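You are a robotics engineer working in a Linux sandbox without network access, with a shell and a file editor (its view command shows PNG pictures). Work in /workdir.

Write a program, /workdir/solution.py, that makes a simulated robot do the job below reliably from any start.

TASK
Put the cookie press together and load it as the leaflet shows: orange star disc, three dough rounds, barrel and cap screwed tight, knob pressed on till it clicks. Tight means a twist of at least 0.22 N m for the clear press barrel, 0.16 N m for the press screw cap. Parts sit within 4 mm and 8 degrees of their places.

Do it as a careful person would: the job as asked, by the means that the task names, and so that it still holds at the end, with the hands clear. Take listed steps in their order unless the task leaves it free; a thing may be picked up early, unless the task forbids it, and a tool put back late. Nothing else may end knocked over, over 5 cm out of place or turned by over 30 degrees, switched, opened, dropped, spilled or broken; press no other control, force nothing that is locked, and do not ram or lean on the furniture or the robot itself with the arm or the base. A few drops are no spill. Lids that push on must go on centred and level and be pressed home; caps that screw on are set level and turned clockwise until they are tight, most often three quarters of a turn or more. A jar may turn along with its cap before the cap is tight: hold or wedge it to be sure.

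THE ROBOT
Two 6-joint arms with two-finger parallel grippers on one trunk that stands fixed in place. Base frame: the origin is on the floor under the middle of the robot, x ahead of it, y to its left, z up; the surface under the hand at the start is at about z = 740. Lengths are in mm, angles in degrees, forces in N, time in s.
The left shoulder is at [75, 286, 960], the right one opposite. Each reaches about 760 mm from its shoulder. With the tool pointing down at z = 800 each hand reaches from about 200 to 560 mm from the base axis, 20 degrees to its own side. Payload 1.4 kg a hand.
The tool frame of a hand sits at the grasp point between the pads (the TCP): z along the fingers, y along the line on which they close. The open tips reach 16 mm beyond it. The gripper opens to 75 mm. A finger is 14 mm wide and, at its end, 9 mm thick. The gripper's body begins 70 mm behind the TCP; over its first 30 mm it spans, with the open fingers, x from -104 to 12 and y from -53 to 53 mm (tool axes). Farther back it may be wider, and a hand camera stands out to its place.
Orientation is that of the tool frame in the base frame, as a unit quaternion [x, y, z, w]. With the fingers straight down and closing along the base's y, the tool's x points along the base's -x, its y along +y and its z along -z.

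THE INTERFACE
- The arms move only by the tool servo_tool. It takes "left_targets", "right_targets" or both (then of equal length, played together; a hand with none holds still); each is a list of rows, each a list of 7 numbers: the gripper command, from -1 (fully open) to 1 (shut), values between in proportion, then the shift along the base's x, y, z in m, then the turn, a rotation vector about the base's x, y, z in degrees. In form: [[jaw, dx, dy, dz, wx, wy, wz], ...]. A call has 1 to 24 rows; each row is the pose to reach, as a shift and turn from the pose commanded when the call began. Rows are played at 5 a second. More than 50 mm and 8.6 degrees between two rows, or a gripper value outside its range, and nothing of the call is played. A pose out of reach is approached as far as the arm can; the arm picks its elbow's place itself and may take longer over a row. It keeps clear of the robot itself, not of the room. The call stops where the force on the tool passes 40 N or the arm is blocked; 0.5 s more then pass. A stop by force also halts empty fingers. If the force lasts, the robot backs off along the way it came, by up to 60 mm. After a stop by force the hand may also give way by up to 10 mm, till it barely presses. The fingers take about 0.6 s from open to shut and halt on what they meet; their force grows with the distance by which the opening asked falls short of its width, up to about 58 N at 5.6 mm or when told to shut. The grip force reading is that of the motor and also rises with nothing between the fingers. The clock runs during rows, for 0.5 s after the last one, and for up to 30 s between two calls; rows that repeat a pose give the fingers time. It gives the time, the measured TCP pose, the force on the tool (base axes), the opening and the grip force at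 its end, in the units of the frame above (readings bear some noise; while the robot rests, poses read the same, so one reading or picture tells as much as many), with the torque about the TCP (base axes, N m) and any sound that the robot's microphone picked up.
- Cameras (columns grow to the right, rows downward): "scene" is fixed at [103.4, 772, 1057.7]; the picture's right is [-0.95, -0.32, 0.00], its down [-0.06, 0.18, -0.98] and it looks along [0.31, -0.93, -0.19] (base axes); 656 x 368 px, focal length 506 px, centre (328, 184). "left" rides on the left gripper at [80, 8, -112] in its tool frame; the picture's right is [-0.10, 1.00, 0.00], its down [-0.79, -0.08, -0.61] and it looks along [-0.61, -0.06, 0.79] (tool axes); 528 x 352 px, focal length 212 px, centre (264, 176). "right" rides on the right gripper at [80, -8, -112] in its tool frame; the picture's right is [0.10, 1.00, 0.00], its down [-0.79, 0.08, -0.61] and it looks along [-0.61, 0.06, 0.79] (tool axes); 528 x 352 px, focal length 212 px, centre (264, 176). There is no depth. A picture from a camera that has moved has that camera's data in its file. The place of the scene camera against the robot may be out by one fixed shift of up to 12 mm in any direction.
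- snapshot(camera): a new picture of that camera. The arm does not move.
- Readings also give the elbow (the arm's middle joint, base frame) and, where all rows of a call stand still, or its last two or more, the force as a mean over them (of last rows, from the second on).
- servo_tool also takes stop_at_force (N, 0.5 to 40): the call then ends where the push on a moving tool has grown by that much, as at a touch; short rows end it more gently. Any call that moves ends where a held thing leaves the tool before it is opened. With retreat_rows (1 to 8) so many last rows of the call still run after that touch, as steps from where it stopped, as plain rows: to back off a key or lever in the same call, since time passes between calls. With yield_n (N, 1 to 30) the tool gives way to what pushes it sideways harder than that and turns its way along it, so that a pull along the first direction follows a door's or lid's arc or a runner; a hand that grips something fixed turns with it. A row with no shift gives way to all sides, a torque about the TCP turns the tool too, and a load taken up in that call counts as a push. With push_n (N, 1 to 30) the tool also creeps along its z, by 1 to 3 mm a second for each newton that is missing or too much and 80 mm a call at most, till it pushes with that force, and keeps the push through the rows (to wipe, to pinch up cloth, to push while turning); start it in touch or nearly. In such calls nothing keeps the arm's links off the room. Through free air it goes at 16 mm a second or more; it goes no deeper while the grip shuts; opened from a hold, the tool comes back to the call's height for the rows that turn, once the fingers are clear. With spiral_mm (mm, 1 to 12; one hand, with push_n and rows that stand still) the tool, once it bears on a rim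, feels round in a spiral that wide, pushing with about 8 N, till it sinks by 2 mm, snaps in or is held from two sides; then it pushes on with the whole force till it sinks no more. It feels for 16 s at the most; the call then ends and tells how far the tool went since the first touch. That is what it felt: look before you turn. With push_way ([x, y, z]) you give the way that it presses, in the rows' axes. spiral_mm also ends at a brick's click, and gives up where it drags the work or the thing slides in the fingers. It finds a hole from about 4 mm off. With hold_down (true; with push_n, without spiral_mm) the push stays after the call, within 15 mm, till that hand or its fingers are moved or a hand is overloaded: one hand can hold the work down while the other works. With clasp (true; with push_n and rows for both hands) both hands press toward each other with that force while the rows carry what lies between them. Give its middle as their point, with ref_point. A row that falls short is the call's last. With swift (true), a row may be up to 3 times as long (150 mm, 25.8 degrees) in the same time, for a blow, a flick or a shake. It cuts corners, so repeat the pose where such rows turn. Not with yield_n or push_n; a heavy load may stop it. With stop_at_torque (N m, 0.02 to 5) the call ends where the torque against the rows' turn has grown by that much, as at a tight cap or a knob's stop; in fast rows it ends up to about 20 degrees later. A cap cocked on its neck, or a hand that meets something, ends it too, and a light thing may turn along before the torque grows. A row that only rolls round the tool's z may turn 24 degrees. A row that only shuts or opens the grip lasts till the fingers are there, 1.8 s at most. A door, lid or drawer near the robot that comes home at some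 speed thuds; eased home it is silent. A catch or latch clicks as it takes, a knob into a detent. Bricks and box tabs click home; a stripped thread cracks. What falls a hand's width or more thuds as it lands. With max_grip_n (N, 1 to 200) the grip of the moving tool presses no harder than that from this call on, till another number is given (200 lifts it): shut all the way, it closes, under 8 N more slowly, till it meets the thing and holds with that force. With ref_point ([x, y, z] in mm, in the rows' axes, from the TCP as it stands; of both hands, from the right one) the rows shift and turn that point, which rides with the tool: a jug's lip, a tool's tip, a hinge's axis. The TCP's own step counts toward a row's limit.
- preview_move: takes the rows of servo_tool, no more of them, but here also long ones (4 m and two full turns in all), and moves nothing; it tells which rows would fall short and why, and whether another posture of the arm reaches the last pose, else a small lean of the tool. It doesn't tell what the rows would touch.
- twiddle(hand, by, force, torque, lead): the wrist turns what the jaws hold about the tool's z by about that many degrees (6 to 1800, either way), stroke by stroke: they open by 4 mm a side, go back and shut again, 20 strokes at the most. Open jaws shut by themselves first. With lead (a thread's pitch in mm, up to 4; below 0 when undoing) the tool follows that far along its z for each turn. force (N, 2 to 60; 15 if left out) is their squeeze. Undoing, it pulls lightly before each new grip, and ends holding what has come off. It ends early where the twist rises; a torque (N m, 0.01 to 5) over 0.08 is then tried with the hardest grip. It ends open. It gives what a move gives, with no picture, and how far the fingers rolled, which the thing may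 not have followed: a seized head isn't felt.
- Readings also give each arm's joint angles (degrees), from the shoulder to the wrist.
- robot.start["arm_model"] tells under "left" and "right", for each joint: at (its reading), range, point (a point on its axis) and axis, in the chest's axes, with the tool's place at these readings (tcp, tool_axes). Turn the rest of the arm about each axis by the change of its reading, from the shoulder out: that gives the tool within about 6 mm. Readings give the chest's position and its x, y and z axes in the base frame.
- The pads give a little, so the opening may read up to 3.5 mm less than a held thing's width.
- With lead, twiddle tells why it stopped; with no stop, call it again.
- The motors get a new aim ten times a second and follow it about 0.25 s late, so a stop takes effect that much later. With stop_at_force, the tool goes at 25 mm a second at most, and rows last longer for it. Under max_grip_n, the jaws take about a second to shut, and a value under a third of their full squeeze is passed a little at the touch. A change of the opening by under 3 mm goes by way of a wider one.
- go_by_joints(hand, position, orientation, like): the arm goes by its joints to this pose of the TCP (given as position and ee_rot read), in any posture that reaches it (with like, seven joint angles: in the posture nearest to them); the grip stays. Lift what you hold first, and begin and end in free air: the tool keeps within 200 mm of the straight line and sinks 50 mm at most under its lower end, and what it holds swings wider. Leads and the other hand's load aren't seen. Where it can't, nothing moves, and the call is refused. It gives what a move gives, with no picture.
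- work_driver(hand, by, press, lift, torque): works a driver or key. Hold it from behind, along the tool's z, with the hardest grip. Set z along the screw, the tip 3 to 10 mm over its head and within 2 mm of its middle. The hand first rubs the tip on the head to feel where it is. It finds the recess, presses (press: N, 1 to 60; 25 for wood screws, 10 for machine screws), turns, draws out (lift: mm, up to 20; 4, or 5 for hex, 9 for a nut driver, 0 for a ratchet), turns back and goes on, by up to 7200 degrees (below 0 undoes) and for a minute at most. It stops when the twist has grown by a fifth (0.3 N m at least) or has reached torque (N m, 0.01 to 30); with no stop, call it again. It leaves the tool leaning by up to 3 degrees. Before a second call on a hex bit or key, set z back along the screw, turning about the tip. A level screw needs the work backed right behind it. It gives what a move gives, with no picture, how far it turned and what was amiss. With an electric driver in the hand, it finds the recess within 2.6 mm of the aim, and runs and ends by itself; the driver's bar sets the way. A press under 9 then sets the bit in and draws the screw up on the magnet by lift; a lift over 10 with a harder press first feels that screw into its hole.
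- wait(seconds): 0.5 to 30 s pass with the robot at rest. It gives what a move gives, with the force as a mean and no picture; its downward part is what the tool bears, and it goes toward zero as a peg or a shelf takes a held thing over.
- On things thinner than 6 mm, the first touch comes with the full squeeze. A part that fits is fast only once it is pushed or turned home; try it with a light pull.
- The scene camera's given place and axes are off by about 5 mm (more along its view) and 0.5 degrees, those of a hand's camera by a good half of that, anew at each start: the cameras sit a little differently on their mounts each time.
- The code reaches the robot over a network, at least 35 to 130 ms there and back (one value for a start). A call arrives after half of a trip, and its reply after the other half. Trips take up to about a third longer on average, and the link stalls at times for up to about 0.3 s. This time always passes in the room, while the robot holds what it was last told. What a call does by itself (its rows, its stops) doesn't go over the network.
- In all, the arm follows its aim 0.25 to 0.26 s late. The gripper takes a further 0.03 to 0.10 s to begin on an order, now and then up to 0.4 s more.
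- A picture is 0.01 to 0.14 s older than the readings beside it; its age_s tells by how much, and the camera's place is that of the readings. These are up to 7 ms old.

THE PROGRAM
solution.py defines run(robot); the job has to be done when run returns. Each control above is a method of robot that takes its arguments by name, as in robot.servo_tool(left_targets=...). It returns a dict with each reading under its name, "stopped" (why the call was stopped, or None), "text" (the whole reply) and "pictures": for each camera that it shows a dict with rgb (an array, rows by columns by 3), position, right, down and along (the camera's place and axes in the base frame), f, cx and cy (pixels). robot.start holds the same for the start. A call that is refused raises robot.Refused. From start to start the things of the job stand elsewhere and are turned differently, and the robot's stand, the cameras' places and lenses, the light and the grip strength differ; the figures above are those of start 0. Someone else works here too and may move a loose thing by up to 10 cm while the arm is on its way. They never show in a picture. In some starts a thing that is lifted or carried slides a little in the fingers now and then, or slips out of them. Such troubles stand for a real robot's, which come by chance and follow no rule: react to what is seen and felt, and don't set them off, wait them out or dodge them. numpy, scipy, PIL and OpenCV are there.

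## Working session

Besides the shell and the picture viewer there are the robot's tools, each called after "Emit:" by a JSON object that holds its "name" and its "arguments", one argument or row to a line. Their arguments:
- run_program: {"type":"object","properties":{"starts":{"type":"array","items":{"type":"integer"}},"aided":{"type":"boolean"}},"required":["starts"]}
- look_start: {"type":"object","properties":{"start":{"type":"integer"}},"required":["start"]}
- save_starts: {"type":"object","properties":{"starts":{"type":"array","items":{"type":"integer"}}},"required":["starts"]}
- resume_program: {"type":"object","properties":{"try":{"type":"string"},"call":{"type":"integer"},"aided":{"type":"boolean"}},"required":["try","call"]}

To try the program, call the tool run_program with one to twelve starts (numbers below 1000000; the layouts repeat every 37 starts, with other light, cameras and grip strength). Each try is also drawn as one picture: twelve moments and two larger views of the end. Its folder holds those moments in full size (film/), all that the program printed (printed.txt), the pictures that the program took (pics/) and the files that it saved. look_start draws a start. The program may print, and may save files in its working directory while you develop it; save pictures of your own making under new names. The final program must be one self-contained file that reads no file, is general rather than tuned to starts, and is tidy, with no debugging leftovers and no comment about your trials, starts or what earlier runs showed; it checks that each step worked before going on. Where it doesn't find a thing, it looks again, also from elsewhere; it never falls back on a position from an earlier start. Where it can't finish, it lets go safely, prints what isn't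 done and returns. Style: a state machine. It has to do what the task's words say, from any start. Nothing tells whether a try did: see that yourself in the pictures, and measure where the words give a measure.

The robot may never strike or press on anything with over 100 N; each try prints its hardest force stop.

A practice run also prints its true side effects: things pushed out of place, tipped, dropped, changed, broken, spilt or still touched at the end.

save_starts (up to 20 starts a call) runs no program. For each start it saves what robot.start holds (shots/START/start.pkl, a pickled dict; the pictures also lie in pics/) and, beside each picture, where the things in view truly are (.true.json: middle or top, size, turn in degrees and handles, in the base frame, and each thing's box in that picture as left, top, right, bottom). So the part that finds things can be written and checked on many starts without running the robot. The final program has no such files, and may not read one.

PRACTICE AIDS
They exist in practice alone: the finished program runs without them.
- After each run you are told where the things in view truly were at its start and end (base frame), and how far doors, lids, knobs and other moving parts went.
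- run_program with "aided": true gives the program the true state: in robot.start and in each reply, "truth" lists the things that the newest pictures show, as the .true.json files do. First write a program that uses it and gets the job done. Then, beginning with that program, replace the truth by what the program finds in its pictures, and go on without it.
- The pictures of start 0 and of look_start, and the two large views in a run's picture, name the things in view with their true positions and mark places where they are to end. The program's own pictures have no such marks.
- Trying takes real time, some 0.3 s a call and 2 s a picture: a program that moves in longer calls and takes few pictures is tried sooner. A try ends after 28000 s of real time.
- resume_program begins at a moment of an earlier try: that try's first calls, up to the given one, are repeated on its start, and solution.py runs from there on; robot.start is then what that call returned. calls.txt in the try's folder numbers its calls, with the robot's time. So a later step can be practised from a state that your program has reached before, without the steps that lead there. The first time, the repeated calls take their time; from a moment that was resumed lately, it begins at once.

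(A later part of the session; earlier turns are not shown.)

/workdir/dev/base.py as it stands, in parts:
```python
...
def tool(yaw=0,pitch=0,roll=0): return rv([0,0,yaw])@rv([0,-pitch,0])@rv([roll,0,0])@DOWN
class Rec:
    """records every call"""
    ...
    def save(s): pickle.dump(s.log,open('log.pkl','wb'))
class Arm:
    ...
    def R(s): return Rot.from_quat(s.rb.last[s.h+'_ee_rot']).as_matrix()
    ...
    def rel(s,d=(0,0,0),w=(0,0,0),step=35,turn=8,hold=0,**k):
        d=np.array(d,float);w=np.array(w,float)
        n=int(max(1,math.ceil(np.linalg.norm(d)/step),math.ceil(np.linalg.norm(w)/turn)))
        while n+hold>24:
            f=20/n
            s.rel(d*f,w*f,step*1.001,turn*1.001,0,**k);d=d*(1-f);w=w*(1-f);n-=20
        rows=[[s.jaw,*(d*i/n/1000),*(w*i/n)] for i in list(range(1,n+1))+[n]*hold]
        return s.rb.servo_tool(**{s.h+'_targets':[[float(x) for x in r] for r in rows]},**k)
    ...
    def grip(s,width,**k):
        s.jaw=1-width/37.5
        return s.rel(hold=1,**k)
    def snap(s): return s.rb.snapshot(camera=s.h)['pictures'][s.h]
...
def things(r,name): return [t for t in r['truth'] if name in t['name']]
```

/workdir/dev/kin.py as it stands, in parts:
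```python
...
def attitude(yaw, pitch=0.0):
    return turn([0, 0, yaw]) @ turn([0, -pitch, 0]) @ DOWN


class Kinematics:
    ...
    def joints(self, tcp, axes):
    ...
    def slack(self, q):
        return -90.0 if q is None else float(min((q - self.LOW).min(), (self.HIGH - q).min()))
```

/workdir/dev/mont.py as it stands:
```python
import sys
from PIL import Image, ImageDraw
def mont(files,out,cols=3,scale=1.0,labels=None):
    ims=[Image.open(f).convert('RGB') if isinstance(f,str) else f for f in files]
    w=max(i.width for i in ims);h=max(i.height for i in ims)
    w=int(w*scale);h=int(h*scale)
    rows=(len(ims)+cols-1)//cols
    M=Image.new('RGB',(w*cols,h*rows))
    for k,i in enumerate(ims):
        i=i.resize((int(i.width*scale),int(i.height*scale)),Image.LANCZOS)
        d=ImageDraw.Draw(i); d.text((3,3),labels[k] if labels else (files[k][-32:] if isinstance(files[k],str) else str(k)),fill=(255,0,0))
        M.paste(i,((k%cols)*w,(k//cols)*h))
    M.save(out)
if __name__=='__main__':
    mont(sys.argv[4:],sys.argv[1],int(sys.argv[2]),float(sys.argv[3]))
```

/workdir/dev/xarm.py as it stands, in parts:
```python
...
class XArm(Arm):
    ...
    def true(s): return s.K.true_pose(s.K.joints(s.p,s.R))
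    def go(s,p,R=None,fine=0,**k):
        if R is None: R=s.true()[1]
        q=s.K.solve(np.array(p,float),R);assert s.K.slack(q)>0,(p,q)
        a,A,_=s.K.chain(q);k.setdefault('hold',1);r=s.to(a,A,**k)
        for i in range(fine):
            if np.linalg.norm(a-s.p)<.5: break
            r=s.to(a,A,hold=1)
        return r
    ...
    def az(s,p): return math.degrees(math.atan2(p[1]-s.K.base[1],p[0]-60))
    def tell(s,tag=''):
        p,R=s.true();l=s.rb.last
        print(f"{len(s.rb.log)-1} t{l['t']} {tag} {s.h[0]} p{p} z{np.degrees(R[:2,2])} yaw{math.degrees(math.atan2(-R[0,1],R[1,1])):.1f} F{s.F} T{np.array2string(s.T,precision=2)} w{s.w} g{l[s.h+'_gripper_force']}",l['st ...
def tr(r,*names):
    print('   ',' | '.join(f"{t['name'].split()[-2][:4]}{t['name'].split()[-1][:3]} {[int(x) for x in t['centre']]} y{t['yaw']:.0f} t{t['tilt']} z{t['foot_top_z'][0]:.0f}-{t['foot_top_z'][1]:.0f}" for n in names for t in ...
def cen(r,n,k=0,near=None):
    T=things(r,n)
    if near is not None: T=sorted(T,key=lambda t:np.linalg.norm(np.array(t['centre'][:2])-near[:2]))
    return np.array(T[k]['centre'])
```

View /workdir/tmp/m.png

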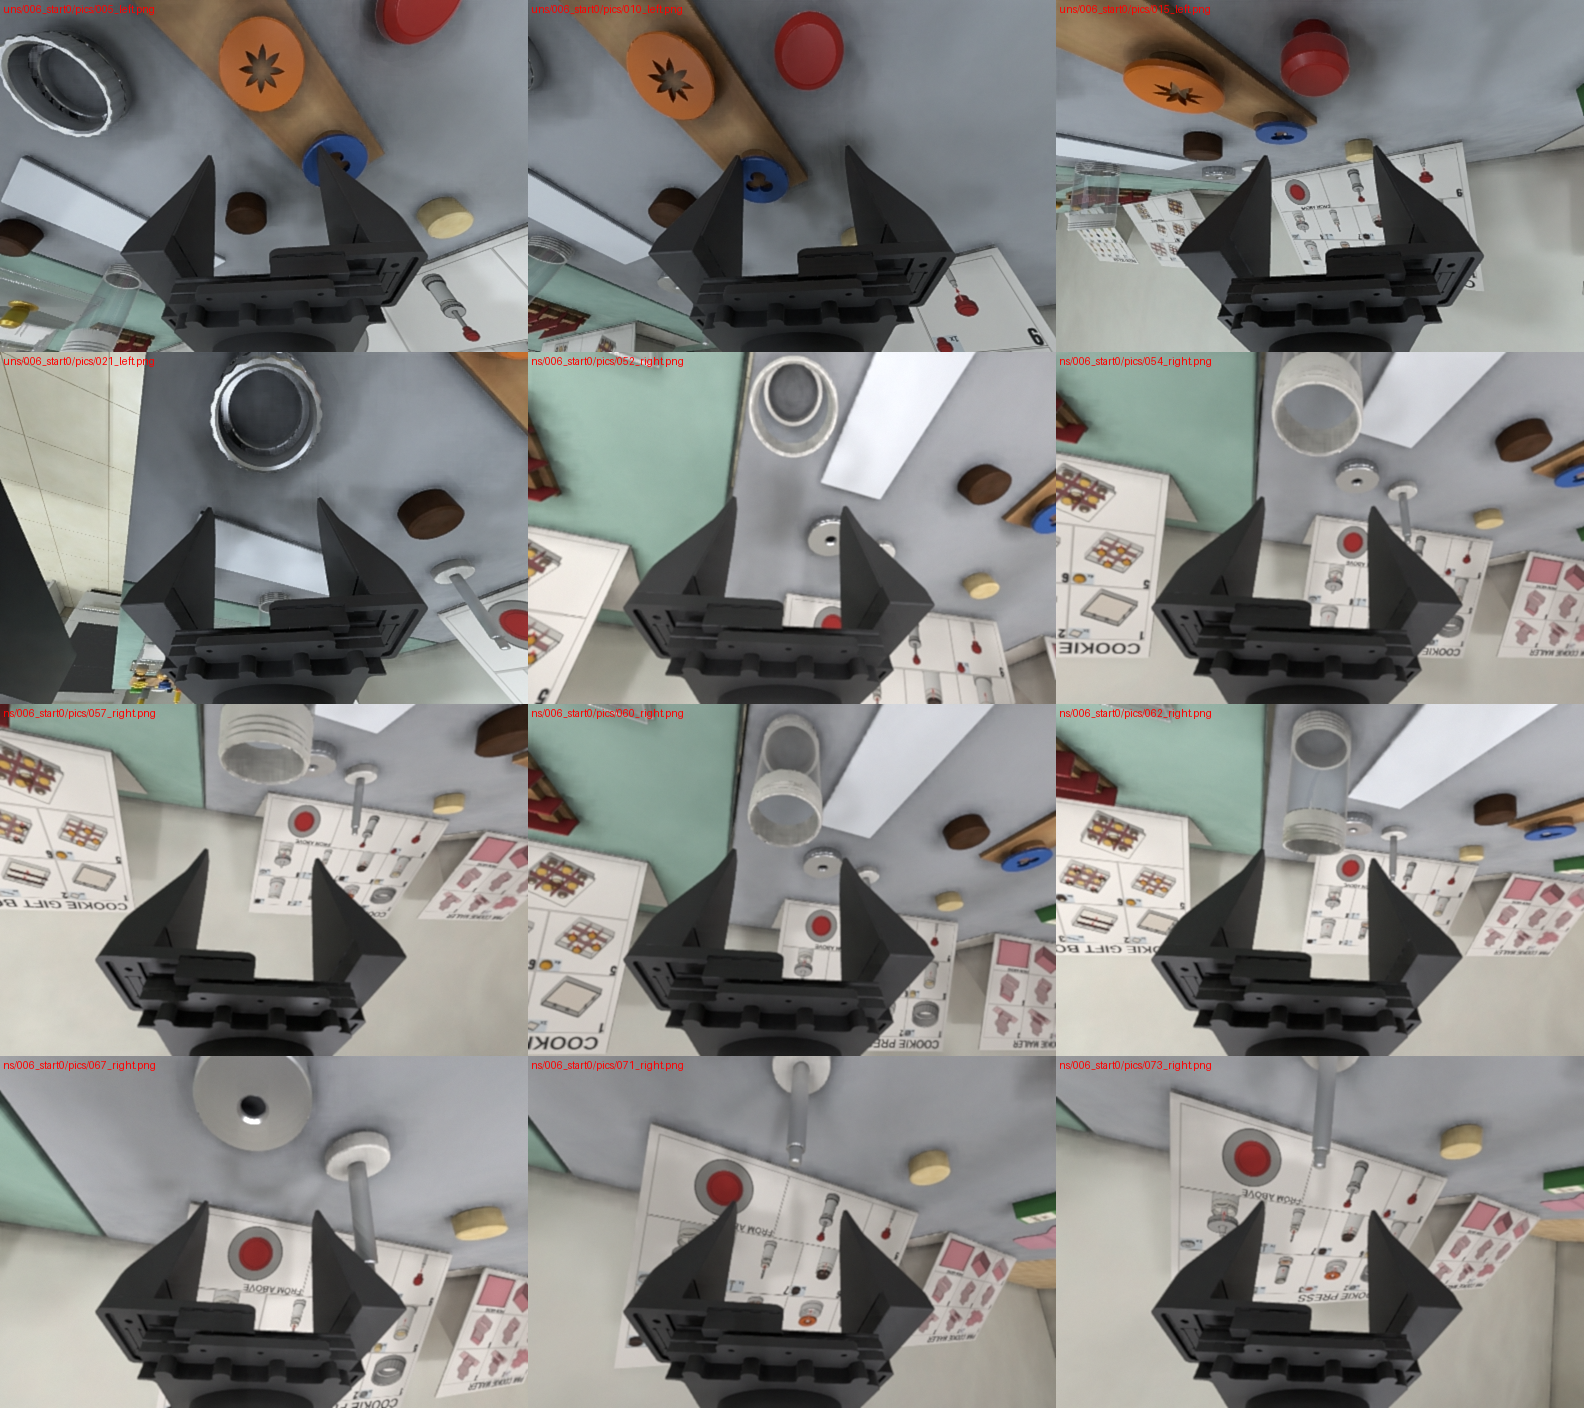

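```bash
cd /workdir; cat > solution.py <<'EOF'
import sys; sys.path.insert(0,'/workdir/dev')
from xarm import *
def run(robot):
    rb=Rec(robot);L=XArm(rb,'left');R=XArm(rb,'right')
    try:
        site=np.array([300,-40.])
        def load(A,name,c,yaw,pitch,zt,lift,force,opening,depth,foot=851,**k):
            T=tool(yaw,pitch);A.grip(opening)
            A.go([*c,900],T);A.go([*c,zt+30],T,fine=1);A.go([*c,zt],T,fine=2);A.snap();A.grip(0,max_grip_n=force);A.tell('grip '+name)
            A.go([*c,zt+60],T);A.snap();A.go([*((np.array(c)+[300,-200])/2),lift],T);T=tool(A.az(site),pitch);A.go([*site,lift],T,fine=1)
            for k in range(2):
                r=rb.snapshot(camera=A.h);b=cen(r,'barrel');o=sorted(things(r,name),key=lambda t:-t['centre'][2])[0]
                d=b-o['centre'];d[2]=foot-o['foot_top_z'][0];A.go(A.true()[0]+d,T,fine=3)
            A.tell('above');tr(rb.snapshot(camera=A.h),name,'barrel')
            A.rel([0,0,-depth],step=3,stop_at_force=8);A.tell('in');tr(rb.snapshot(camera=A.h),name,'barrel')
        def leave(A,name):
            A.grip(A.w+10);A.tell('open');A.go(np.r_[A.true()[0][:2],955]);tr(rb.snapshot(camera=A.h),name,'barrel')
        load(R,'cocoa',(421,-8),39,5,770,910,15,60,11);leave(R,'cocoa')
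        load(R,'plunger',(548,-55),27,25,812,950,40,35,22);leave(R,'plunger')
        load(R,'cap',(539,-134),19,12,760,950,40,75,10,920)
        for k in range(6):
            R.rel([0,0,-12],step=3,stop_at_force=8);R.tell('in');tr(rb.snapshot(camera='right'),'cap','plunger','barrel')
    finally: rb.save()
EOF
```

```text
(no output)
```

Emit:
{"name": "resume_program", "arguments": {
  "try": "011_start0",
  "call": 206,
  "aided": true
}}

```text
start 0: the program crashed; ended at 270 s after 20 calls; force stops 0; side effects: none; picture: runs/012_start0/film.png
truly, at the start (base frame, mm): press foot ring middle [264.0, -4.0, 752.0], turned -59.0 degrees; orange star disc middle [335.0, 92.0, 760.0], turned -90.0 degrees; cocoa dough round middle [421.0, -8.0, 752.0], turned 149.0 degrees; vanilla dough round middle [561.0, 133.0, 752.0], turned -63.0 degrees; cocoa dough round middle [279.0, -217.0, 752.0], turned 153.0 degrees; press plunger middle [548.0, -55.0, 785.0], turned 136.0 degrees; clear press barrel middle [401.0, -227.0, 787.0], turned -16.0 degrees; press screw cap middle [539.0, -134.0, 748.0], turned -99.0 degrees; red press knob middle [364.0, 168.0, 754.0], turned 154.0 degrees; yellow flower disc middle [255.0, 92.0, 760.0], turned -90.0 degrees; small white board middle [363.0, -136.0, 743.0], turned -90.0 degrees; wooden disc rest middle [335.0, 92.0, 749.0], turned -90.0 degrees; blue clover disc middle [415.0, 91.0, 760.0], turned -90.0 degrees; clear square lid middle [333.0, -422.0, 760.0], turned -90.0 degrees; brown carton middle [288.0, 364.0, 754.0], turned -86.0 degrees; yellow carton middle [398.0, 364.0, 754.0], turned -95.0 degrees
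truly, at the end (base frame, mm): press foot ring middle [301.0, -39.0, 752.0], turned 52.0 degrees; orange star disc middle [301.0, -39.0, 750.0], turned -8.0 degrees; cocoa dough round middle [491.0, -37.0, 752.0], turned 151.0 degrees; vanilla dough round middle [302.0, -40.0, 789.0], turned -100.0 degrees; cocoa dough round middle [302.0, -39.0, 765.0], turned 180.0 degrees; press plunger middle [548.0, -55.0, 785.0], turned 136.0 degrees; clear press barrel middle [301.0, -39.0, 800.0], turned 13.0 degrees; press screw cap middle [539.0, -134.0, 748.0], turned -99.0 degrees; red press knob middle [364.0, 168.0, 754.0], turned 154.0 degrees; brown carton middle [288.0, 364.0, 754.0], turned -86.0 degrees; yellow carton middle [398.0, 364.0, 754.0], turned -95.0 degrees; yellow flower disc middle [255.0, 92.0, 760.0], turned -90.0 degrees; wooden disc rest middle [335.0, 92.0, 749.0], turned -90.0 degrees; blue clover disc middle [415.0, 91.0, 760.0], turned -90.0 degrees; small white board middle [363.0, -136.0, 743.0], turned -90.0 degrees; green carton middle [508.0, 364.0, 754.0], turned -87.0 degrees
9 t260.0 grip cocoa r p[420.5  -7.4 770.6] z[3.9 3.1] yaw38.8 F[0.2 0.4 0.3] T[0.02 0.02 0.01] w0.0 g0.1  
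Traceback (most recent call last):
  File "solution.py", line 18, in run
    load(R,'cocoa',(421,-8),39,5,770,910,15,60,11);leave(R,'cocoa')
    ~~~~^^^^^^^^^^^^^^^^^^^^^^^^^^^^^^^^^^^^^^^^^^
  File "solution.py", line 13, in load
    d=b-o['centre'];d[2]=foot-o['foot_top_z'][0];A.go(A.true()[0]+d,T,fine=3)
                                                 ~~~~^^^^^^^^^^^^^^^^^^^^^^^^
  File "/workdir/dev/xarm.py", line 12, in go
    q=s.K.solve(np.array(p,float),R);assert s.K.slack(q)>0,(p,q)
                                            ^^^^^^^^^^^^^^
AssertionError: (array([ 297.7,  -40.6, 1106.2]), None)
```

```bash
cd /workdir; cat > solution.py <<'EOF'
import sys; sys.path.insert(0,'/workdir/dev')
from xarm import *
def run(robot):
    rb=Rec(robot);L=XArm(rb,'left');R=XArm(rb,'right')
    try:
        site=np.array([300,-40.])
        def load(A,name,c,yaw,pitch,zt,lift,force,opening,depth,foot=851,**k):
            T=tool(yaw,pitch);A.grip(opening)
            for z in (900,zt+50,zt+30):
                A.go([*c,z],T);r=rb.snapshot(camera=A.h);tr(r,name)
                c=sorted([t for t in things(r,name) if t['foot_top_z'][0]<747],key=lambda t:np.linalg.norm(np.array(t['centre'][:2])-c))[0]['centre'][:2]
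            A.go([*c,zt+30],T,fine=1);A.go([*c,zt],T,fine=2);A.snap();A.grip(0,max_grip_n=force);A.tell('grip '+name)
            A.go([*c,zt+60],T);A.snap();A.go([*((np.array(c)+[300,-200])/2),lift],T);T=tool(A.az(site),pitch);A.go([*site,lift],T,fine=1)
            for k in range(2):
                r=rb.snapshot(camera=A.h);b=cen(r,'barrel');o=sorted(things(r,name),key=lambda t:-t['centre'][2])[0]
                d=b-o['centre'];d[2]=foot-o['foot_top_z'][0];A.go(A.true()[0]+d,T,fine=3)
            A.tell('above');tr(rb.snapshot(camera=A.h),name,'barrel')
            A.rel([0,0,-depth],step=3,stop_at_force=8);A.tell('in');tr(rb.snapshot(camera=A.h),name,'barrel')
        def leave(A,name):
            A.grip(A.w+10);A.tell('open');A.go(np.r_[A.true()[0][:2],955]);tr(rb.snapshot(camera=A.h),name,'barrel')
        load(R,'cocoa',(421,-8),31,15,770,910,15,60,11);leave(R,'cocoa')
        load(R,'plunger',(548,-55),27,25,812,950,40,35,22);leave(R,'plunger')
        load(R,'cap',(539,-134),19,12,760,950,40,75,10,920)
        for k in range(6):
            R.rel([0,0,-12],step=3,stop_at_force=8);R.tell('in');tr(rb.snapshot(camera='right'),'cap','plunger','barrel')
    finally: rb.save()
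EOF
```

```text
(no output)
```

Emit:
{"name": "resume_program", "arguments": {
  "try": "011_start0",
  "call": 206,
  "aided": true
}}

```text
start 0: the program crashed; ended at 272 s after 25 calls; force stops 0; side effects: none; picture: runs/013_start0/film.png
truly, at the start (base frame, mm): press foot ring middle [264.0, -4.0, 752.0], turned -59.0 degrees; orange star disc middle [335.0, 92.0, 760.0], turned -90.0 degrees; cocoa dough round middle [421.0, -8.0, 752.0], turned 149.0 degrees; vanilla dough round middle [561.0, 133.0, 752.0], turned -63.0 degrees; cocoa dough round middle [279.0, -217.0, 752.0], turned 153.0 degrees; press plunger middle [548.0, -55.0, 785.0], turned 136.0 degrees; clear press barrel middle [401.0, -227.0, 787.0], turned -16.0 degrees; press screw cap middle [539.0, -134.0, 748.0], turned -99.0 degrees; red press knob middle [364.0, 168.0, 754.0], turned 154.0 degrees; yellow flower disc middle [255.0, 92.0, 760.0], turned -90.0 degrees; small white board middle [363.0, -136.0, 743.0], turned -90.0 degrees; wooden disc rest middle [335.0, 92.0, 749.0], turned -90.0 degrees; blue clover disc middle [415.0, 91.0, 760.0], turned -90.0 degrees; clear square lid middle [333.0, -422.0, 760.0], turned -90.0 degrees; brown carton middle [288.0, 364.0, 754.0], turned -86.0 degrees; yellow carton middle [398.0, 364.0, 754.0], turned -95.0 degrees
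truly, at the end (base frame, mm): press foot ring middle [301.0, -39.0, 752.0], turned 52.0 degrees; cocoa dough round middle [463.0, -66.0, 752.0], turned 148.0 degrees; vanilla dough round middle [302.0, -40.0, 789.0], turned -100.0 degrees; cocoa dough round middle [302.0, -39.0, 765.0], turned 180.0 degrees; press plunger middle [560.0, -56.0, 785.0], turned 141.0 degrees; clear press barrel middle [301.0, -39.0, 800.0], turned 13.0 degrees; press screw cap middle [539.0, -134.0, 748.0], turned -99.0 degrees; red press knob middle [364.0, 168.0, 754.0], turned 154.0 degrees; brown carton middle [288.0, 364.0, 754.0], turned -86.0 degrees; yellow carton middle [398.0, 364.0, 754.0], turned -95.0 degrees; yellow flower disc middle [255.0, 92.0, 760.0], turned -90.0 degrees; wooden disc rest middle [335.0, 92.0, 749.0], turned -90.0 degrees; blue clover disc middle [415.0, 91.0, 760.0], turned -90.0 degrees; small white board middle [363.0, -136.0, 743.0], turned -90.0 degrees; green carton middle [508.0, 364.0, 754.0], turned -87.0 degrees; pink cookie mailer right inner wall middle [350.0, 473.0, 741.0], turned to -0.0 degrees (shut 90.0, open 0.0)
truly, parts that move: pink cookie mailer right inner wall turns from 90 (shut) to 0 (open) degrees: -0 at the start, -0 to -0 on the way, -0 at the end
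    dougrou [421, -8, 752] y149 t0 z740-764 | dougrou [302, -39, 765] y180 t0 z753-777
    dougrou [489, -36, 752] y151 t0 z740-764 | dougrou [302, -39, 765] y180 t0 z753-777
    dougrou [491, -37, 752] y151 t0 z740-764 | dougrou [302, -39, 765] y180 t0 z753-777
14 t262.5 grip cocoa r p[504.4 -35.1 779.5] z[15.3  8.7] yaw30.8 F[ 0.6 -0.2  5.7] T[-0.03 -0.07  0.  ] w0.0 g44.4  
Traceback (most recent call last):
  File "solution.py", line 21, in run
    load(R,'cocoa',(421,-8),31,15,770,910,15,60,11);leave(R,'cocoa')
    ~~~~^^^^^^^^^^^^^^^^^^^^^^^^^^^^^^^^^^^^^^^^^^^
  File "solution.py", line 16, in load
    d=b-o['centre'];d[2]=foot-o['foot_top_z'][0];A.go(A.true()[0]+d,T,fine=3)
                                                 ~~~~^^^^^^^^^^^^^^^^^^^^^^^^
  File "/workdir/dev/xarm.py", line 12, in go
    q=s.K.solve(np.array(p,float),R);assert s.K.slack(q)>0,(p,q)
                                            ^^^^^^^^^^^^^^
AssertionError: (array([ 297.1,  -40. , 1106.7]), array([46.5, 24. , 43.3, 98.1, 88.4,  1.5]))
```

View /workdir/runs/013_start0/film.png

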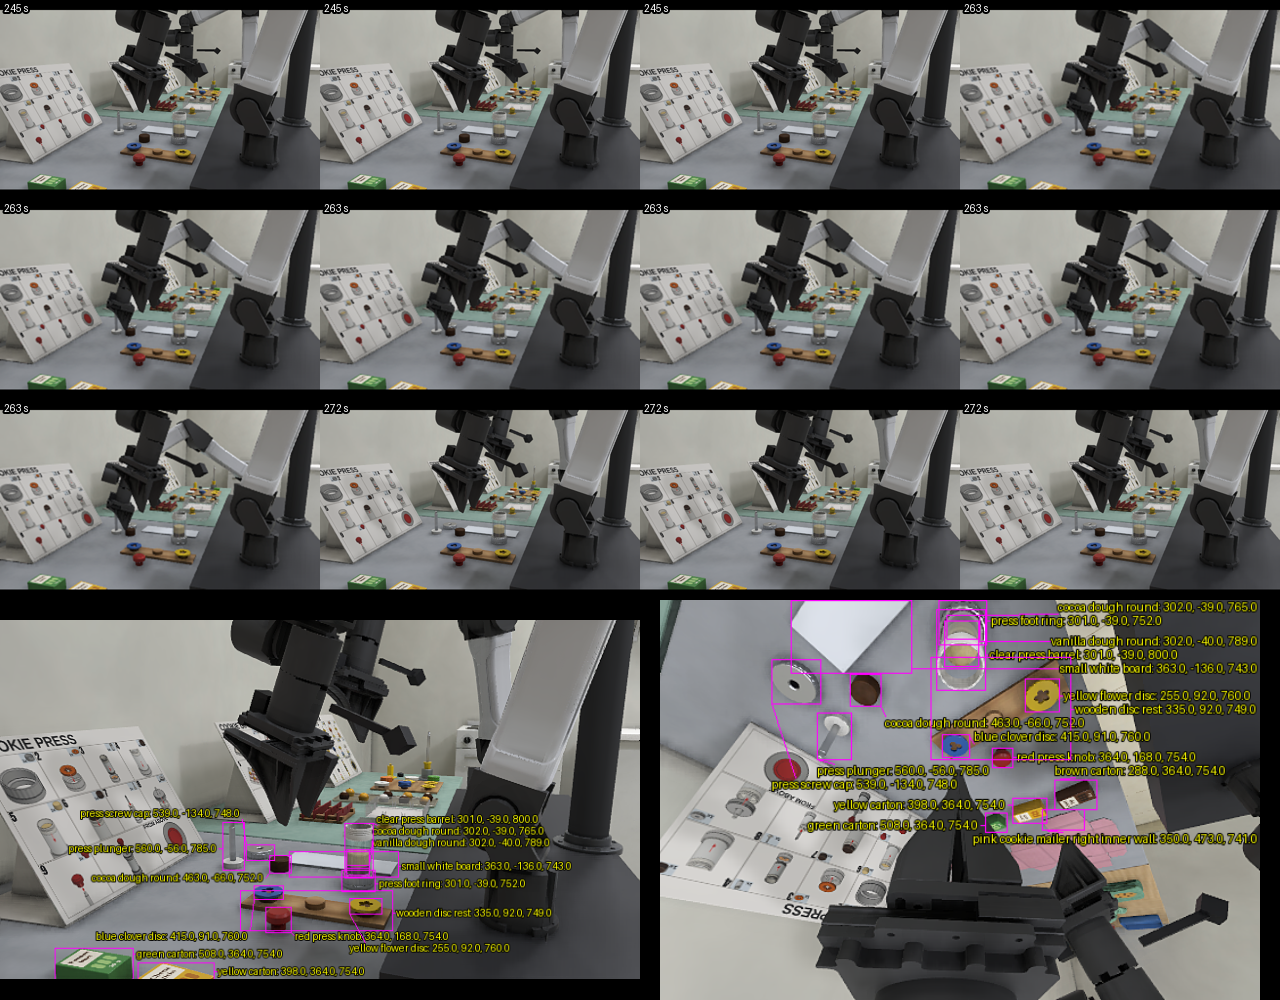

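```bash
cd /workdir; python3 - <<'EOF'
import pickle,numpy as np
L=pickle.load(open('runs/013_start0/log.pkl','rb'))
for i,(n,k,o) in enumerate(L):
    if 'right_position' in o:
        c=[t['centre'] for t in o.get('truth',[]) if 'cocoa' in t['name'] and t['centre'][2]<760]
        print(i,n,o['t'],o['right_position'],o['right_wrist_force'],o['right_gripper_width'],o['stopped'],c)
EOF
python3 dev/mont.py tmp/m.png 3 1.0 runs/013_start0/pics/*right.png
```

```text
0 start 246.5 [298.5, -299.5, 940.3] [-0.1, -0.3, 0.0] 59.4 None [[421.0, -8.0, 752.0]]
1 servo_tool 247.4 [298.5, -299.5, 940.3] [0.4, -0.1, 0.4] 59.4 None [[421.0, -8.0, 752.0]]
2 servo_tool 250.2 [420.6, -9.5, 903.7] [-1.2, -1.0, 0.3] 59.4 None [[421.0, -8.0, 752.0]]
4 servo_tool 251.6 [419.9, -8.4, 822.0] [1.3, -0.2, 0.6] 59.4 None [[478.0, -31.0, 752.0]]
6 servo_tool 253.0 [484.3, -35.5, 801.2] [-1.4, -0.1, 0.2] 59.4 None [[491.0, -37.0, 752.0]]
8 servo_tool 254.1 [489.1, -35.7, 800.0] [-0.8, -0.3, -1.0] 59.4 None [[491.0, -37.0, 752.0]]
9 servo_tool 255.0 [488.9, -35.8, 797.8] [1.1, 0.5, 0.7] 59.4 None [[491.0, -37.0, 752.0]]
10 servo_tool 256.0 [496.5, -32.8, 782.7] [5.8, 3.0, 2.0] 59.4 None [[491.0, -37.0, 752.0]]
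11 servo_tool 256.9 [496.6, -33.4, 781.5] [-0.4, -0.1, 6.3] 59.4 None [[491.0, -37.0, 752.0]]
12 servo_tool 257.9 [495.3, -34.0, 781.2] [1.1, 2.0, 7.0] 59.4 None [[491.0, -37.0, 752.0]]
14 servo_tool 262.5 [502.6, -34.6, 780.3] [0.6, -0.2, 5.7] 0.0 None [[498.0, -53.0, 752.0]]
15 servo_tool 263.7 [456.8, -50.5, 792.6] [-0.3, -1.2, -2.2] 0.0 None [[463.0, -66.0, 752.0]]
17 servo_tool 265.5 [398.9, -113.7, 916.3] [1.3, 1.0, -0.3] 0.0 None [[463.0, -66.0, 752.0]]
18 servo_tool 267.1 [295.7, -42.4, 910.2] [1.1, -0.4, -0.1] 0.0 None [[463.0, -66.0, 752.0]]
19 servo_tool 268.1 [296.8, -41.8, 910.9] [2.8, 1.4, 0.1] 0.0 None [[463.0, -66.0, 752.0]]
21 servo_tool 269.5 [298.4, -43.7, 1009.5] [-2.5, -2.3, -3.2] 0.0 None [[463.0, -66.0, 752.0]]
22 servo_tool 270.5 [296.0, -43.0, 1009.4] [-0.2, -0.4, -1.1] 0.0 None [[463.0, -66.0, 752.0]]
23 servo_tool 271.4 [296.1, -43.0, 1009.4] [0.1, -0.7, 0.4] 0.0 None [[463.0, -66.0, 752.0]]
24 servo_tool 272.4 [296.1, -42.2, 1009.4] [-0.2, 0.3, 0.9] 0.0 None [[463.0, -66.0, 752.0]]
```

View /workdir/tmp/m.png

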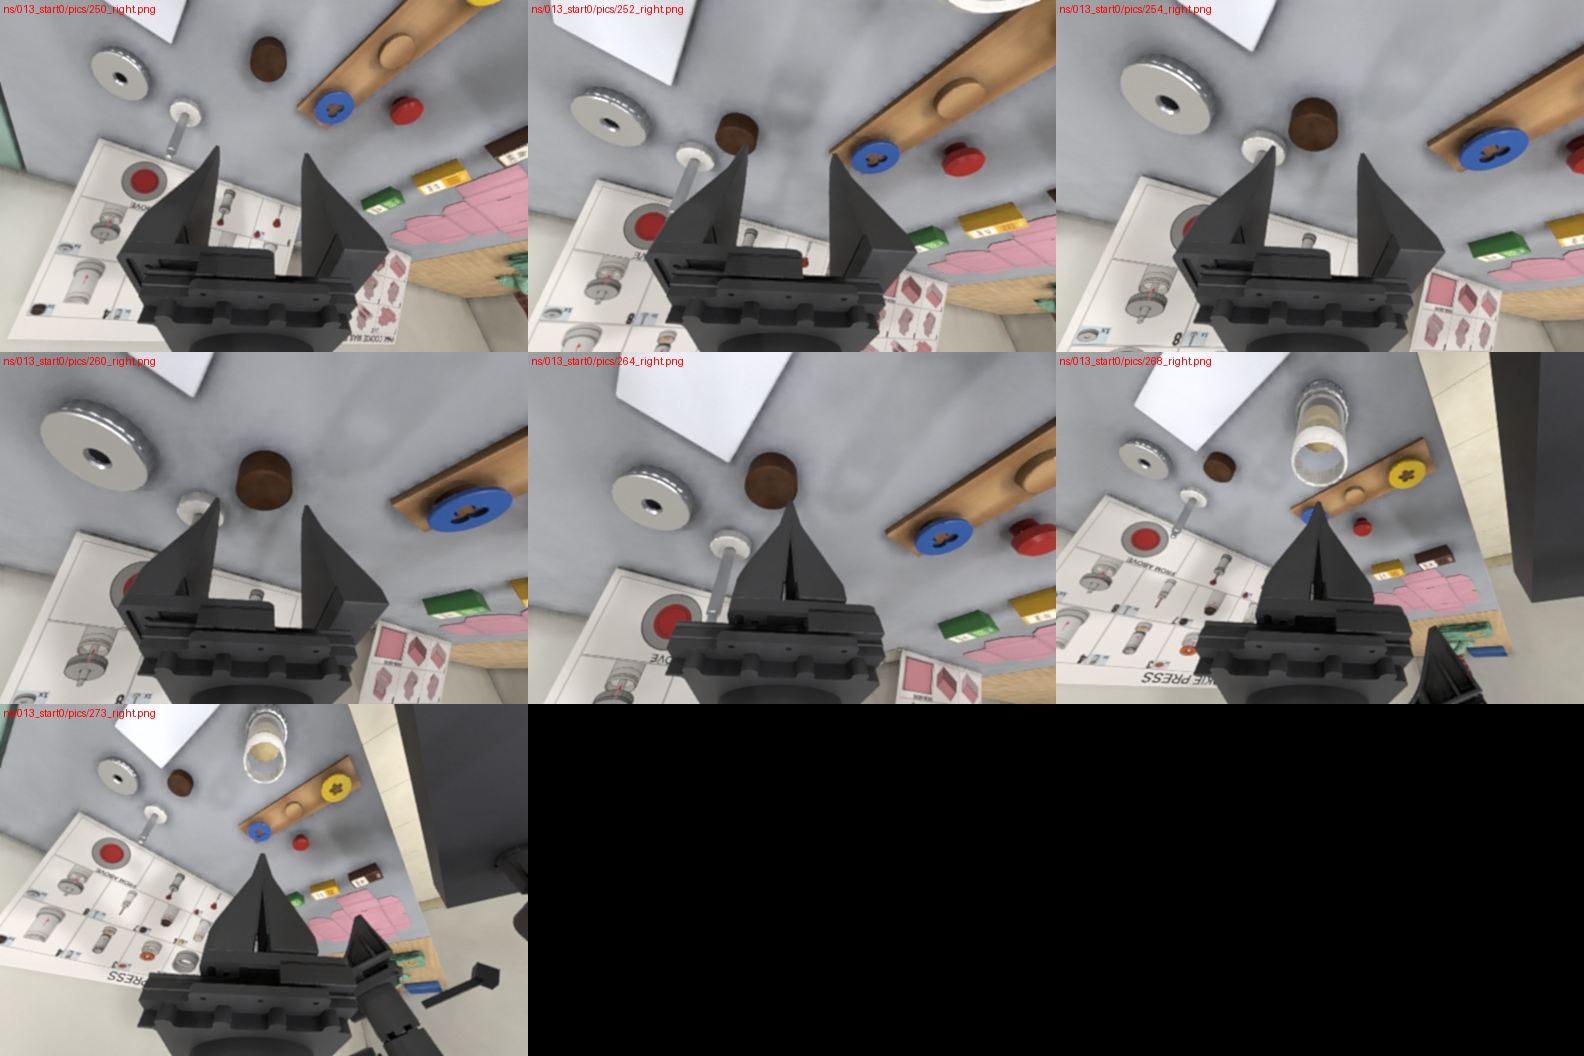

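```bash
cd /workdir; python3 - <<'EOF'
import sys; sys.path.insert(0,'dev')
from kin import *
K=Kinematics(-1)
for z in (770,860,950):
  print('z',z)
  for d in (0,30,60,90,110):
    row=[]
    for pitch in (-20,-10,0,10,20,30,40,50):
        best=0
        for r in range(250,800,5):
            q=K.joints(np.array([60+r,-300,z]),attitude(d,pitch))
            if K.slack(q)>1: best=r
        row.append(best)
    print(d,row)
EOF
sed -i "s/load(R,'cocoa',(421,-8),31,15,/load(R,'cocoa',(421,-8),100,0,/" solution.py
```

```text
z 770
0 [400, 445, 485, 530, 570, 615, 655, 690]
30 [415, 455, 495, 530, 565, 605, 640, 670]
60 [460, 485, 510, 530, 550, 570, 590, 605]
90 [520, 525, 530, 530, 530, 525, 520, 505]
110 [565, 555, 545, 530, 515, 0, 0, 0]
z 860
0 [360, 415, 470, 510, 555, 600, 640, 680]
30 [375, 430, 475, 510, 550, 585, 625, 660]
60 [430, 460, 490, 510, 535, 555, 575, 595]
90 [505, 510, 510, 510, 510, 505, 495, 475]
110 [550, 540, 525, 505, 485, 0, 0, 0]
z 950
0 [250, 335, 410, 470, 520, 565, 615, 660]
30 [275, 350, 415, 470, 515, 555, 595, 635]
60 [345, 395, 430, 465, 495, 520, 540, 565]
90 [450, 450, 455, 450, 445, 435, 415, 360]
110 [515, 495, 470, 440, 395, 0, 0, 0]
```

Emit:
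{"name": "resume_program", "arguments": {
  "try": "011_start0",
  "call": 206,
  "aided": true
}}

```text
start 0: the program ran to its end; ended at 345 s after 110 calls; force stops 0; side effects: press cap is still touched; picture: runs/014_start0/film.png
truly, at the start (base frame, mm): press foot ring middle [264.0, -4.0, 752.0], turned -59.0 degrees; orange star disc middle [335.0, 92.0, 760.0], turned -90.0 degrees; cocoa dough round middle [421.0, -8.0, 752.0], turned 149.0 degrees; vanilla dough round middle [561.0, 133.0, 752.0], turned -63.0 degrees; cocoa dough round middle [279.0, -217.0, 752.0], turned 153.0 degrees; press plunger middle [548.0, -55.0, 785.0], turned 136.0 degrees; clear press barrel middle [401.0, -227.0, 787.0], turned -16.0 degrees; press screw cap middle [539.0, -134.0, 748.0], turned -99.0 degrees; red press knob middle [364.0, 168.0, 754.0], turned 154.0 degrees; yellow flower disc middle [255.0, 92.0, 760.0], turned -90.0 degrees; small white board middle [363.0, -136.0, 743.0], turned -90.0 degrees; wooden disc rest middle [335.0, 92.0, 749.0], turned -90.0 degrees; blue clover disc middle [415.0, 91.0, 760.0], turned -90.0 degrees; clear square lid middle [333.0, -422.0, 760.0], turned -90.0 degrees; brown carton middle [288.0, 364.0, 754.0], turned -86.0 degrees; yellow carton middle [398.0, 364.0, 754.0], turned -95.0 degrees
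truly, at the end (base frame, mm): press foot ring middle [302.0, -39.0, 752.0], turned 52.0 degrees; cocoa dough round middle [302.0, -40.0, 813.0], turned 108.0 degrees; vanilla dough round middle [303.0, -39.0, 789.0], turned -100.0 degrees; cocoa dough round middle [302.0, -39.0, 765.0], turned 180.0 degrees; press plunger middle [302.0, -39.0, 870.0], turned 156.0 degrees; clear press barrel middle [302.0, -39.0, 801.0], turned 13.0 degrees; press screw cap middle [302.0, -39.0, 849.0], turned -71.0 degrees; red press knob middle [364.0, 168.0, 754.0], turned 154.0 degrees; small white board middle [363.0, -136.0, 743.0], turned -90.0 degrees; yellow flower disc middle [255.0, 92.0, 760.0], turned -90.0 degrees; wooden disc rest middle [335.0, 92.0, 749.0], turned -90.0 degrees; blue clover disc middle [415.0, 91.0, 760.0], turned -90.0 degrees; brown carton middle [288.0, 364.0, 754.0], turned -86.0 degrees; yellow carton middle [398.0, 364.0, 754.0], turned -95.0 degrees; green carton middle [508.0, 364.0, 754.0], turned -87.0 degrees; pink cookie mailer right inner wall middle [350.0, 473.0, 741.0], turned to -0.0 degrees (shut 90.0, open 0.0)
truly, parts that move: pink cookie mailer right inner wall turns from 90 (shut) to 0 (open) degrees: -0 at the start, -0 to -0 on the way, -0 at the end
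 800] y13 t0 z753-848
62 t305.1 in r p[301.2 -40.3 901.5] z[16.4 17.7] yaw47.3 F[-0.9  0.5  0.5] T[-0.02  0.03 -0.03] w10.4 g38.6  
    presplu [301, -39, 877] y156 t1 z832-923 | presbar [301, -39, 800] y13 t0 z753-848
64 t306.3 open r p[301.4 -40.6 901.2] z[16.3 17.6] yaw47.3 F[-0.3 -0.8  0.4] T[-0.03  0.02 -0.02] w20.9 g0.1  
    presplu [302, -39, 870] y156 t0 z825-915 | presbar [301, -39, 800] y13 t0 z753-848
    screcap [539, -134, 748] y-99 t0 z740-757
    screcap [539, -134, 748] y-99 t0 z740-757
    screcap [539, -134, 748] y-99 t0 z740-757
80 t320.6 grip cap r p[ 539.4 -134.7  760.2] z[11.1  3.4] yaw18.9 F[-1.  -1.1 -0.1] T[-0.01 -0.01 -0.01] w57.2 g38.3  
95 t334.5 above r p[303.8 -39.1 939.9] z[8.3 8.8] yaw47.4 F[ 0.2 -0.3  0.5] T[-0.01  0.03  0.01] w57.2 g39.1  
    screcap [303, -39, 927] y-71 t0 z918-936 | presbar [301, -39, 800] y13 t0 z753-848
97 t335.9 in r p[304.2 -40.  930.3] z[8.4 8.9] yaw47.3 F[-1.5 -0.6 -0.3] T[-0.04  0.04 -0.06] w57.2 g38.7  
    screcap [302, -39, 918] y-71 t1 z909-927 | presbar [301, -39, 800] y13 t0 z753-848
99 t337.3 in r p[302.8 -38.9 918.9] z[8.5 9. ] yaw47.5 F[ 0.4 -0.6  1.2] T[-0.04  0.07  0.05] w57.2 g38.9  
    screcap [302, -39, 906] y-71 t1 z897-915 | presplu [302, -39, 870] y156 t0 z825-915 | presbar [301, -39, 800] y13 t0 z753-848
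101 t338.8 in r p[303.5 -39.4 906.8] z[8.4 8.9] yaw47.4 F[ 0.3 -0.6 -0.2] T[ 0.    0.03 -0.01] w57.2 g38.7  
    screcap [302, -39, 894] y-71 t1 z885-903 | presplu [302, -39, 870] y156 t0 z825-915 | presbar [301, -39, 800] y13 t0 z753-848
103 t340.2 in r p[303.6 -39.7 895.1] z[8.4 8.9] yaw47.3 F[-0.2 -0.6  0. ] T[-0.01  0.04  0.01] w57.2 g38.2  
    screcap [302, -39, 883] y-71 t1 z874-892 | presplu [302, -39, 870] y156 t0 z825-915 | presbar [301, -39, 800] y13 t0 z753-848
105 t341.6 in r p[303.5 -39.7 883.7] z[8.5 9. ] yaw47.3 F[ 0.2 -0.8 -0.7] T[ 0.01 -0.02  0.  ] w57.2 g39.0  
    screcap [302, -39, 871] y-71 t1 z862-880 | presplu [302, -39, 870] y156 t0 z825-915 | presbar [301, -39, 800] y13 t0 z753-848
107 t343.1 in r p[303.8 -39.3 871.7] z[8.5 9. ] yaw47.3 F[-0.2 -0.3 -0.7] T[-0.02  0.02 -0.02] w57.2 g38.1  
    screcap [303, -39, 859] y-71 t1 z850-868 | presplu [302, -39, 870] y156 t0 z825-915 | presbar [301, -39, 800] y13 t0 z753-848
109 t344.5 in r p[303.1 -40.2 861.5] z[8.3 8.8] yaw47.3 F[-1.1  0.2  2.1] T[-0.16  0.02 -0.03] w57.2 g38.3  
    screcap [302, -39, 849] y-71 t0 z841-858 | presplu [302, -39, 870] y156 t0 z825-915 | presbar [302, -39, 801] y13 t0 z753-848
```

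```bash
cd /workdir; python3 - <<'EOF'
import pickle,numpy as np
for r in ('008','009','010'):
  L=pickle.load(open(f'runs/{r}_start0/log.pkl','rb'))
  print(r)
  for i,(n,k,o) in enumerate(L):
    if 'push_n' in k:
        h='right' if 'right_targets' in k else 'left'
        c=[(t['name'][-4:],t['centre'],t['yaw'],t['tilt']) for t in o.get('truth',[]) if 'foot ring' in t['name'] or 'barrel' in t['name']]
        print(i,{a:b for a,b in k.items() if 'targ' not in a},k[h+'_targets'][-1][4:],o[h+'_wrist_force'],o[h+'_torque'],c)
EOF
python3 dev/mont.py tmp/m.png 3 1.0 $(ls runs/014_start0/pics/*right.png | tail -24 | awk 'NR%2==0')
```

```text
008
6 {'push_n': 8} [0.0, 0.0, 0.0] [-0.3, 0.5, 0.6] [-0.07, 0.02, -0.02] [('ring', [264.0, -4.0, 752.0], -59.0, 0), ('rrel', [264.0, -4.0, 809.0], 87.0, 0)]
8 {'push_n': 8} [0.0, 0.0, 0.0] [0.1, 0.7, 7.1] [-0.14, 0.07, -0.02] [('ring', [264.0, -4.0, 752.0], -59.0, 0), ('rrel', [264.0, -4.0, 805.0], 87.0, 0)]
10 {'push_n': 8} [0.0, 0.0, -30.0] [-3.0, -2.4, 7.7] [-0.1, 0.22, 0.04] [('ring', [265.0, -6.0, 752.0], -63.0, 1), ('rrel', [265.0, -6.0, 805.0], 58.0, 1)]
12 {'push_n': 8} [0.0, 0.0, -30.0] [-0.8, -1.1, 9.0] [-0.12, 0.17, 0.08] [('ring', [266.0, -7.0, 753.0], -66.0, 2), ('rrel', [265.0, -8.0, 805.0], 28.0, 2)]
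14 {'push_n': 8} [0.0, 0.0, -30.0] [-0.9, -0.1, 10.3] [-0.23, 0.14, 0.05] [('ring', [266.0, -7.0, 753.0], -66.0, 2), ('rrel', [264.0, -8.0, 805.0], -2.0, 2)]
16 {'push_n': 8} [0.0, 0.0, -30.0] [0.3, -1.1, 10.1] [-0.22, 0.16, 0.1] [('ring', [266.0, -8.0, 753.0], -67.0, 3), ('rrel', [264.0, -8.0, 805.0], -32.0, 3)]
18 {'push_n': 8} [0.0, 0.0, -30.0] [-2.4, -2.7, 9.3] [-0.15, 0.21, 0.1] [('ring', [266.0, -7.0, 753.0], -67.0, 3), ('rrel', [263.0, -8.0, 805.0], -63.0, 3)]
009
5 {'push_n': 10} [0.0, 0.0, 0.0] [1.4, 2.6, 7.1] [0.02, 0.1, 0.02] [('ring', [267.0, -8.0, 752.0], -68.0, 0), ('rrel', [267.0, -8.0, 804.0], -62.0, 0)]
6 {'push_n': 10, 'stop_at_torque': 0.3} [0.0, 0.0, -45.0] [1.8, 0.1, 9.9] [-0.22, 0.1, 0.05] [('ring', [266.0, -8.0, 753.0], -68.0, 2), ('rrel', [265.0, -9.0, 804.0], -106.0, 2)]
7 {'push_n': 10, 'stop_at_torque': 0.3} [0.0, 0.0, -45.0] [0.9, -0.2, 11.1] [-0.31, 0.2, 0.1] [('ring', [266.0, -8.0, 753.0], -68.0, 3), ('rrel', [264.0, -10.0, 804.0], -151.0, 3)]
12 {'push_n': 10} [0.0, 0.0, 0.0] [-0.5, 0.2, 5.4] [0.15, 0.01, 0.03] [('ring', [266.0, -8.0, 752.0], -68.0, 0), ('rrel', [266.0, -8.0, 803.0], -151.0, 0)]
13 {'push_n': 10, 'stop_at_torque': 0.3} [0.0, 0.0, -45.0] [3.2, 2.7, 10.1] [-0.26, 0.2, 0.07] [('ring', [266.0, -8.0, 753.0], -69.0, 1), ('rrel', [265.0, -9.0, 803.0], 164.0, 2)]
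14 {'push_n': 10, 'stop_at_torque': 0.3} [0.0, 0.0, -45.0] [1.2, -0.7, 11.3] [-0.34, 0.12, 0.03] [('ring', [265.0, -8.0, 753.0], -69.0, 2), ('rrel', [264.0, -10.0, 803.0], 119.0, 2)]
19 {'push_n': 10} [0.0, 0.0, 0.0] [1.5, 1.8, 6.2] [-0.06, -0.13, 0.01] [('ring', [266.0, -9.0, 752.0], -69.0, 0), ('rrel', [267.0, -9.0, 802.0], 120.0, 0)]
20 {'push_n': 10, 'stop_at_torque': 0.3} [0.0, 0.0, -45.0] [1.2, 0.4, 9.1] [-0.28, 0.08, 0.12] [('ring', [266.0, -9.0, 753.0], -70.0, 1), ('rrel', [266.0, -10.0, 803.0], 76.0, 1)]
21 {'push_n': 10, 'stop_at_torque': 0.3} [0.0, 0.0, -45.0] [1.7, -1.3, 12.4] [-0.42, 0.18, 0.06] [('ring', [266.0, -9.0, 753.0], -70.0, 2), ('rrel', [264.0, -10.0, 803.0], 30.0, 2)]
26 {'push_n': 10} [0.0, 0.0, 0.0] [2.7, 2.7, 4.7] [-0.07, 0.07, -0.01] [('ring', [266.0, -7.0, 752.0], -70.0, 0), ('rrel', [266.0, -7.0, 802.0], 30.0, 0)]
27 {'push_n': 10, 'stop_at_torque': 0.3} [0.0, 0.0, -45.0] [-0.5, -2.0, 9.7] [-0.18, 0.1, 0.1] [('ring', [267.0, -8.0, 753.0], -72.0, 2), ('rrel', [266.0, -9.0, 802.0], -14.0, 2)]
28 {'push_n': 10, 'stop_at_torque': 0.3} [0.0, 0.0, -45.0] [0.9, 0.9, 12.5] [-0.33, 0.13, 0.09] [('ring', [267.0, -8.0, 753.0], -73.0, 2), ('rrel', [265.0, -9.0, 802.0], -59.0, 2)]
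33 {'push_n': 10} [0.0, 0.0, 0.0] [0.9, 2.2, 6.3] [-0.03, -0.08, 0.03] [('ring', [267.0, -8.0, 752.0], -72.0, 0), ('rrel', [267.0, -8.0, 801.0], -59.0, 0)]
34 {'push_n': 10, 'stop_at_torque': 0.3} [0.0, 0.0, -45.0] [1.2, 0.9, 10.4] [-0.26, 0.08, 0.1] [('ring', [267.0, -8.0, 752.0], -74.0, 1), ('rrel', [267.0, -9.0, 801.0], -103.0, 1)]
35 {'push_n': 10, 'stop_at_torque': 0.3} [0.0, 0.0, -45.0] [2.4, -1.8, 12.0] [-0.36, 0.19, 0.13] [('ring', [270.0, -19.0, 753.0], -112.0, 2), ('rrel', [269.0, -19.0, 801.0], -148.0, 2)]
40 {'push_n': 10} [0.0, 0.0, 0.0] [0.9, 1.6, 5.5] [0.04, 0.15, 0.0] [('ring', [271.0, -19.0, 752.0], -112.0, 0), ('rrel', [270.0, -19.0, 800.0], -148.0, 0)]
41 {'push_n': 10, 'stop_at_torque': 0.3} [0.0, 0.0, -45.0] [0.3, -0.9, 10.0] [-0.08, 0.13, 0.07] [('ring', [266.0, -26.0, 752.0], -155.0, 0), ('rrel', [266.0, -26.0, 801.0], 169.0, 0)]
42 {'push_n': 10, 'stop_at_torque': 0.3} [0.0, 0.0, -45.0] [2.8, 0.5, 12.5] [-0.44, 0.31, 0.18] [('ring', [259.0, -27.0, 752.0], 161.0, 0), ('rrel', [259.0, -27.0, 801.0], 124.0, 0)]
47 {'push_n': 10} [0.0, 0.0, 0.0] [1.6, 2.4, 5.3] [-0.13, -0.08, -0.01] [('ring', [260.0, -26.0, 752.0], 162.0, 0), ('rrel', [260.0, -26.0, 801.0], 126.0, 0)]
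48 {'push_n': 10, 'stop_at_torque': 0.3} [0.0, 0.0, -45.0] [-1.3, -4.8, 11.2] [-0.15, 0.22, 0.19] [('ring', [255.0, -34.0, 752.0], 119.0, 0), ('rrel', [255.0, -34.0, 801.0], 82.0, 0)]
49 {'push_n': 10, 'stop_at_torque': 0.3} [0.0, 0.0, -45.0] [-1.0, -1.8, 12.7] [-0.19, -0.12, 0.07] [('ring', [247.0, -34.0, 752.0], 74.0, 0), ('rrel', [247.0, -34.0, 800.0], 37.0, 0)]
010
```

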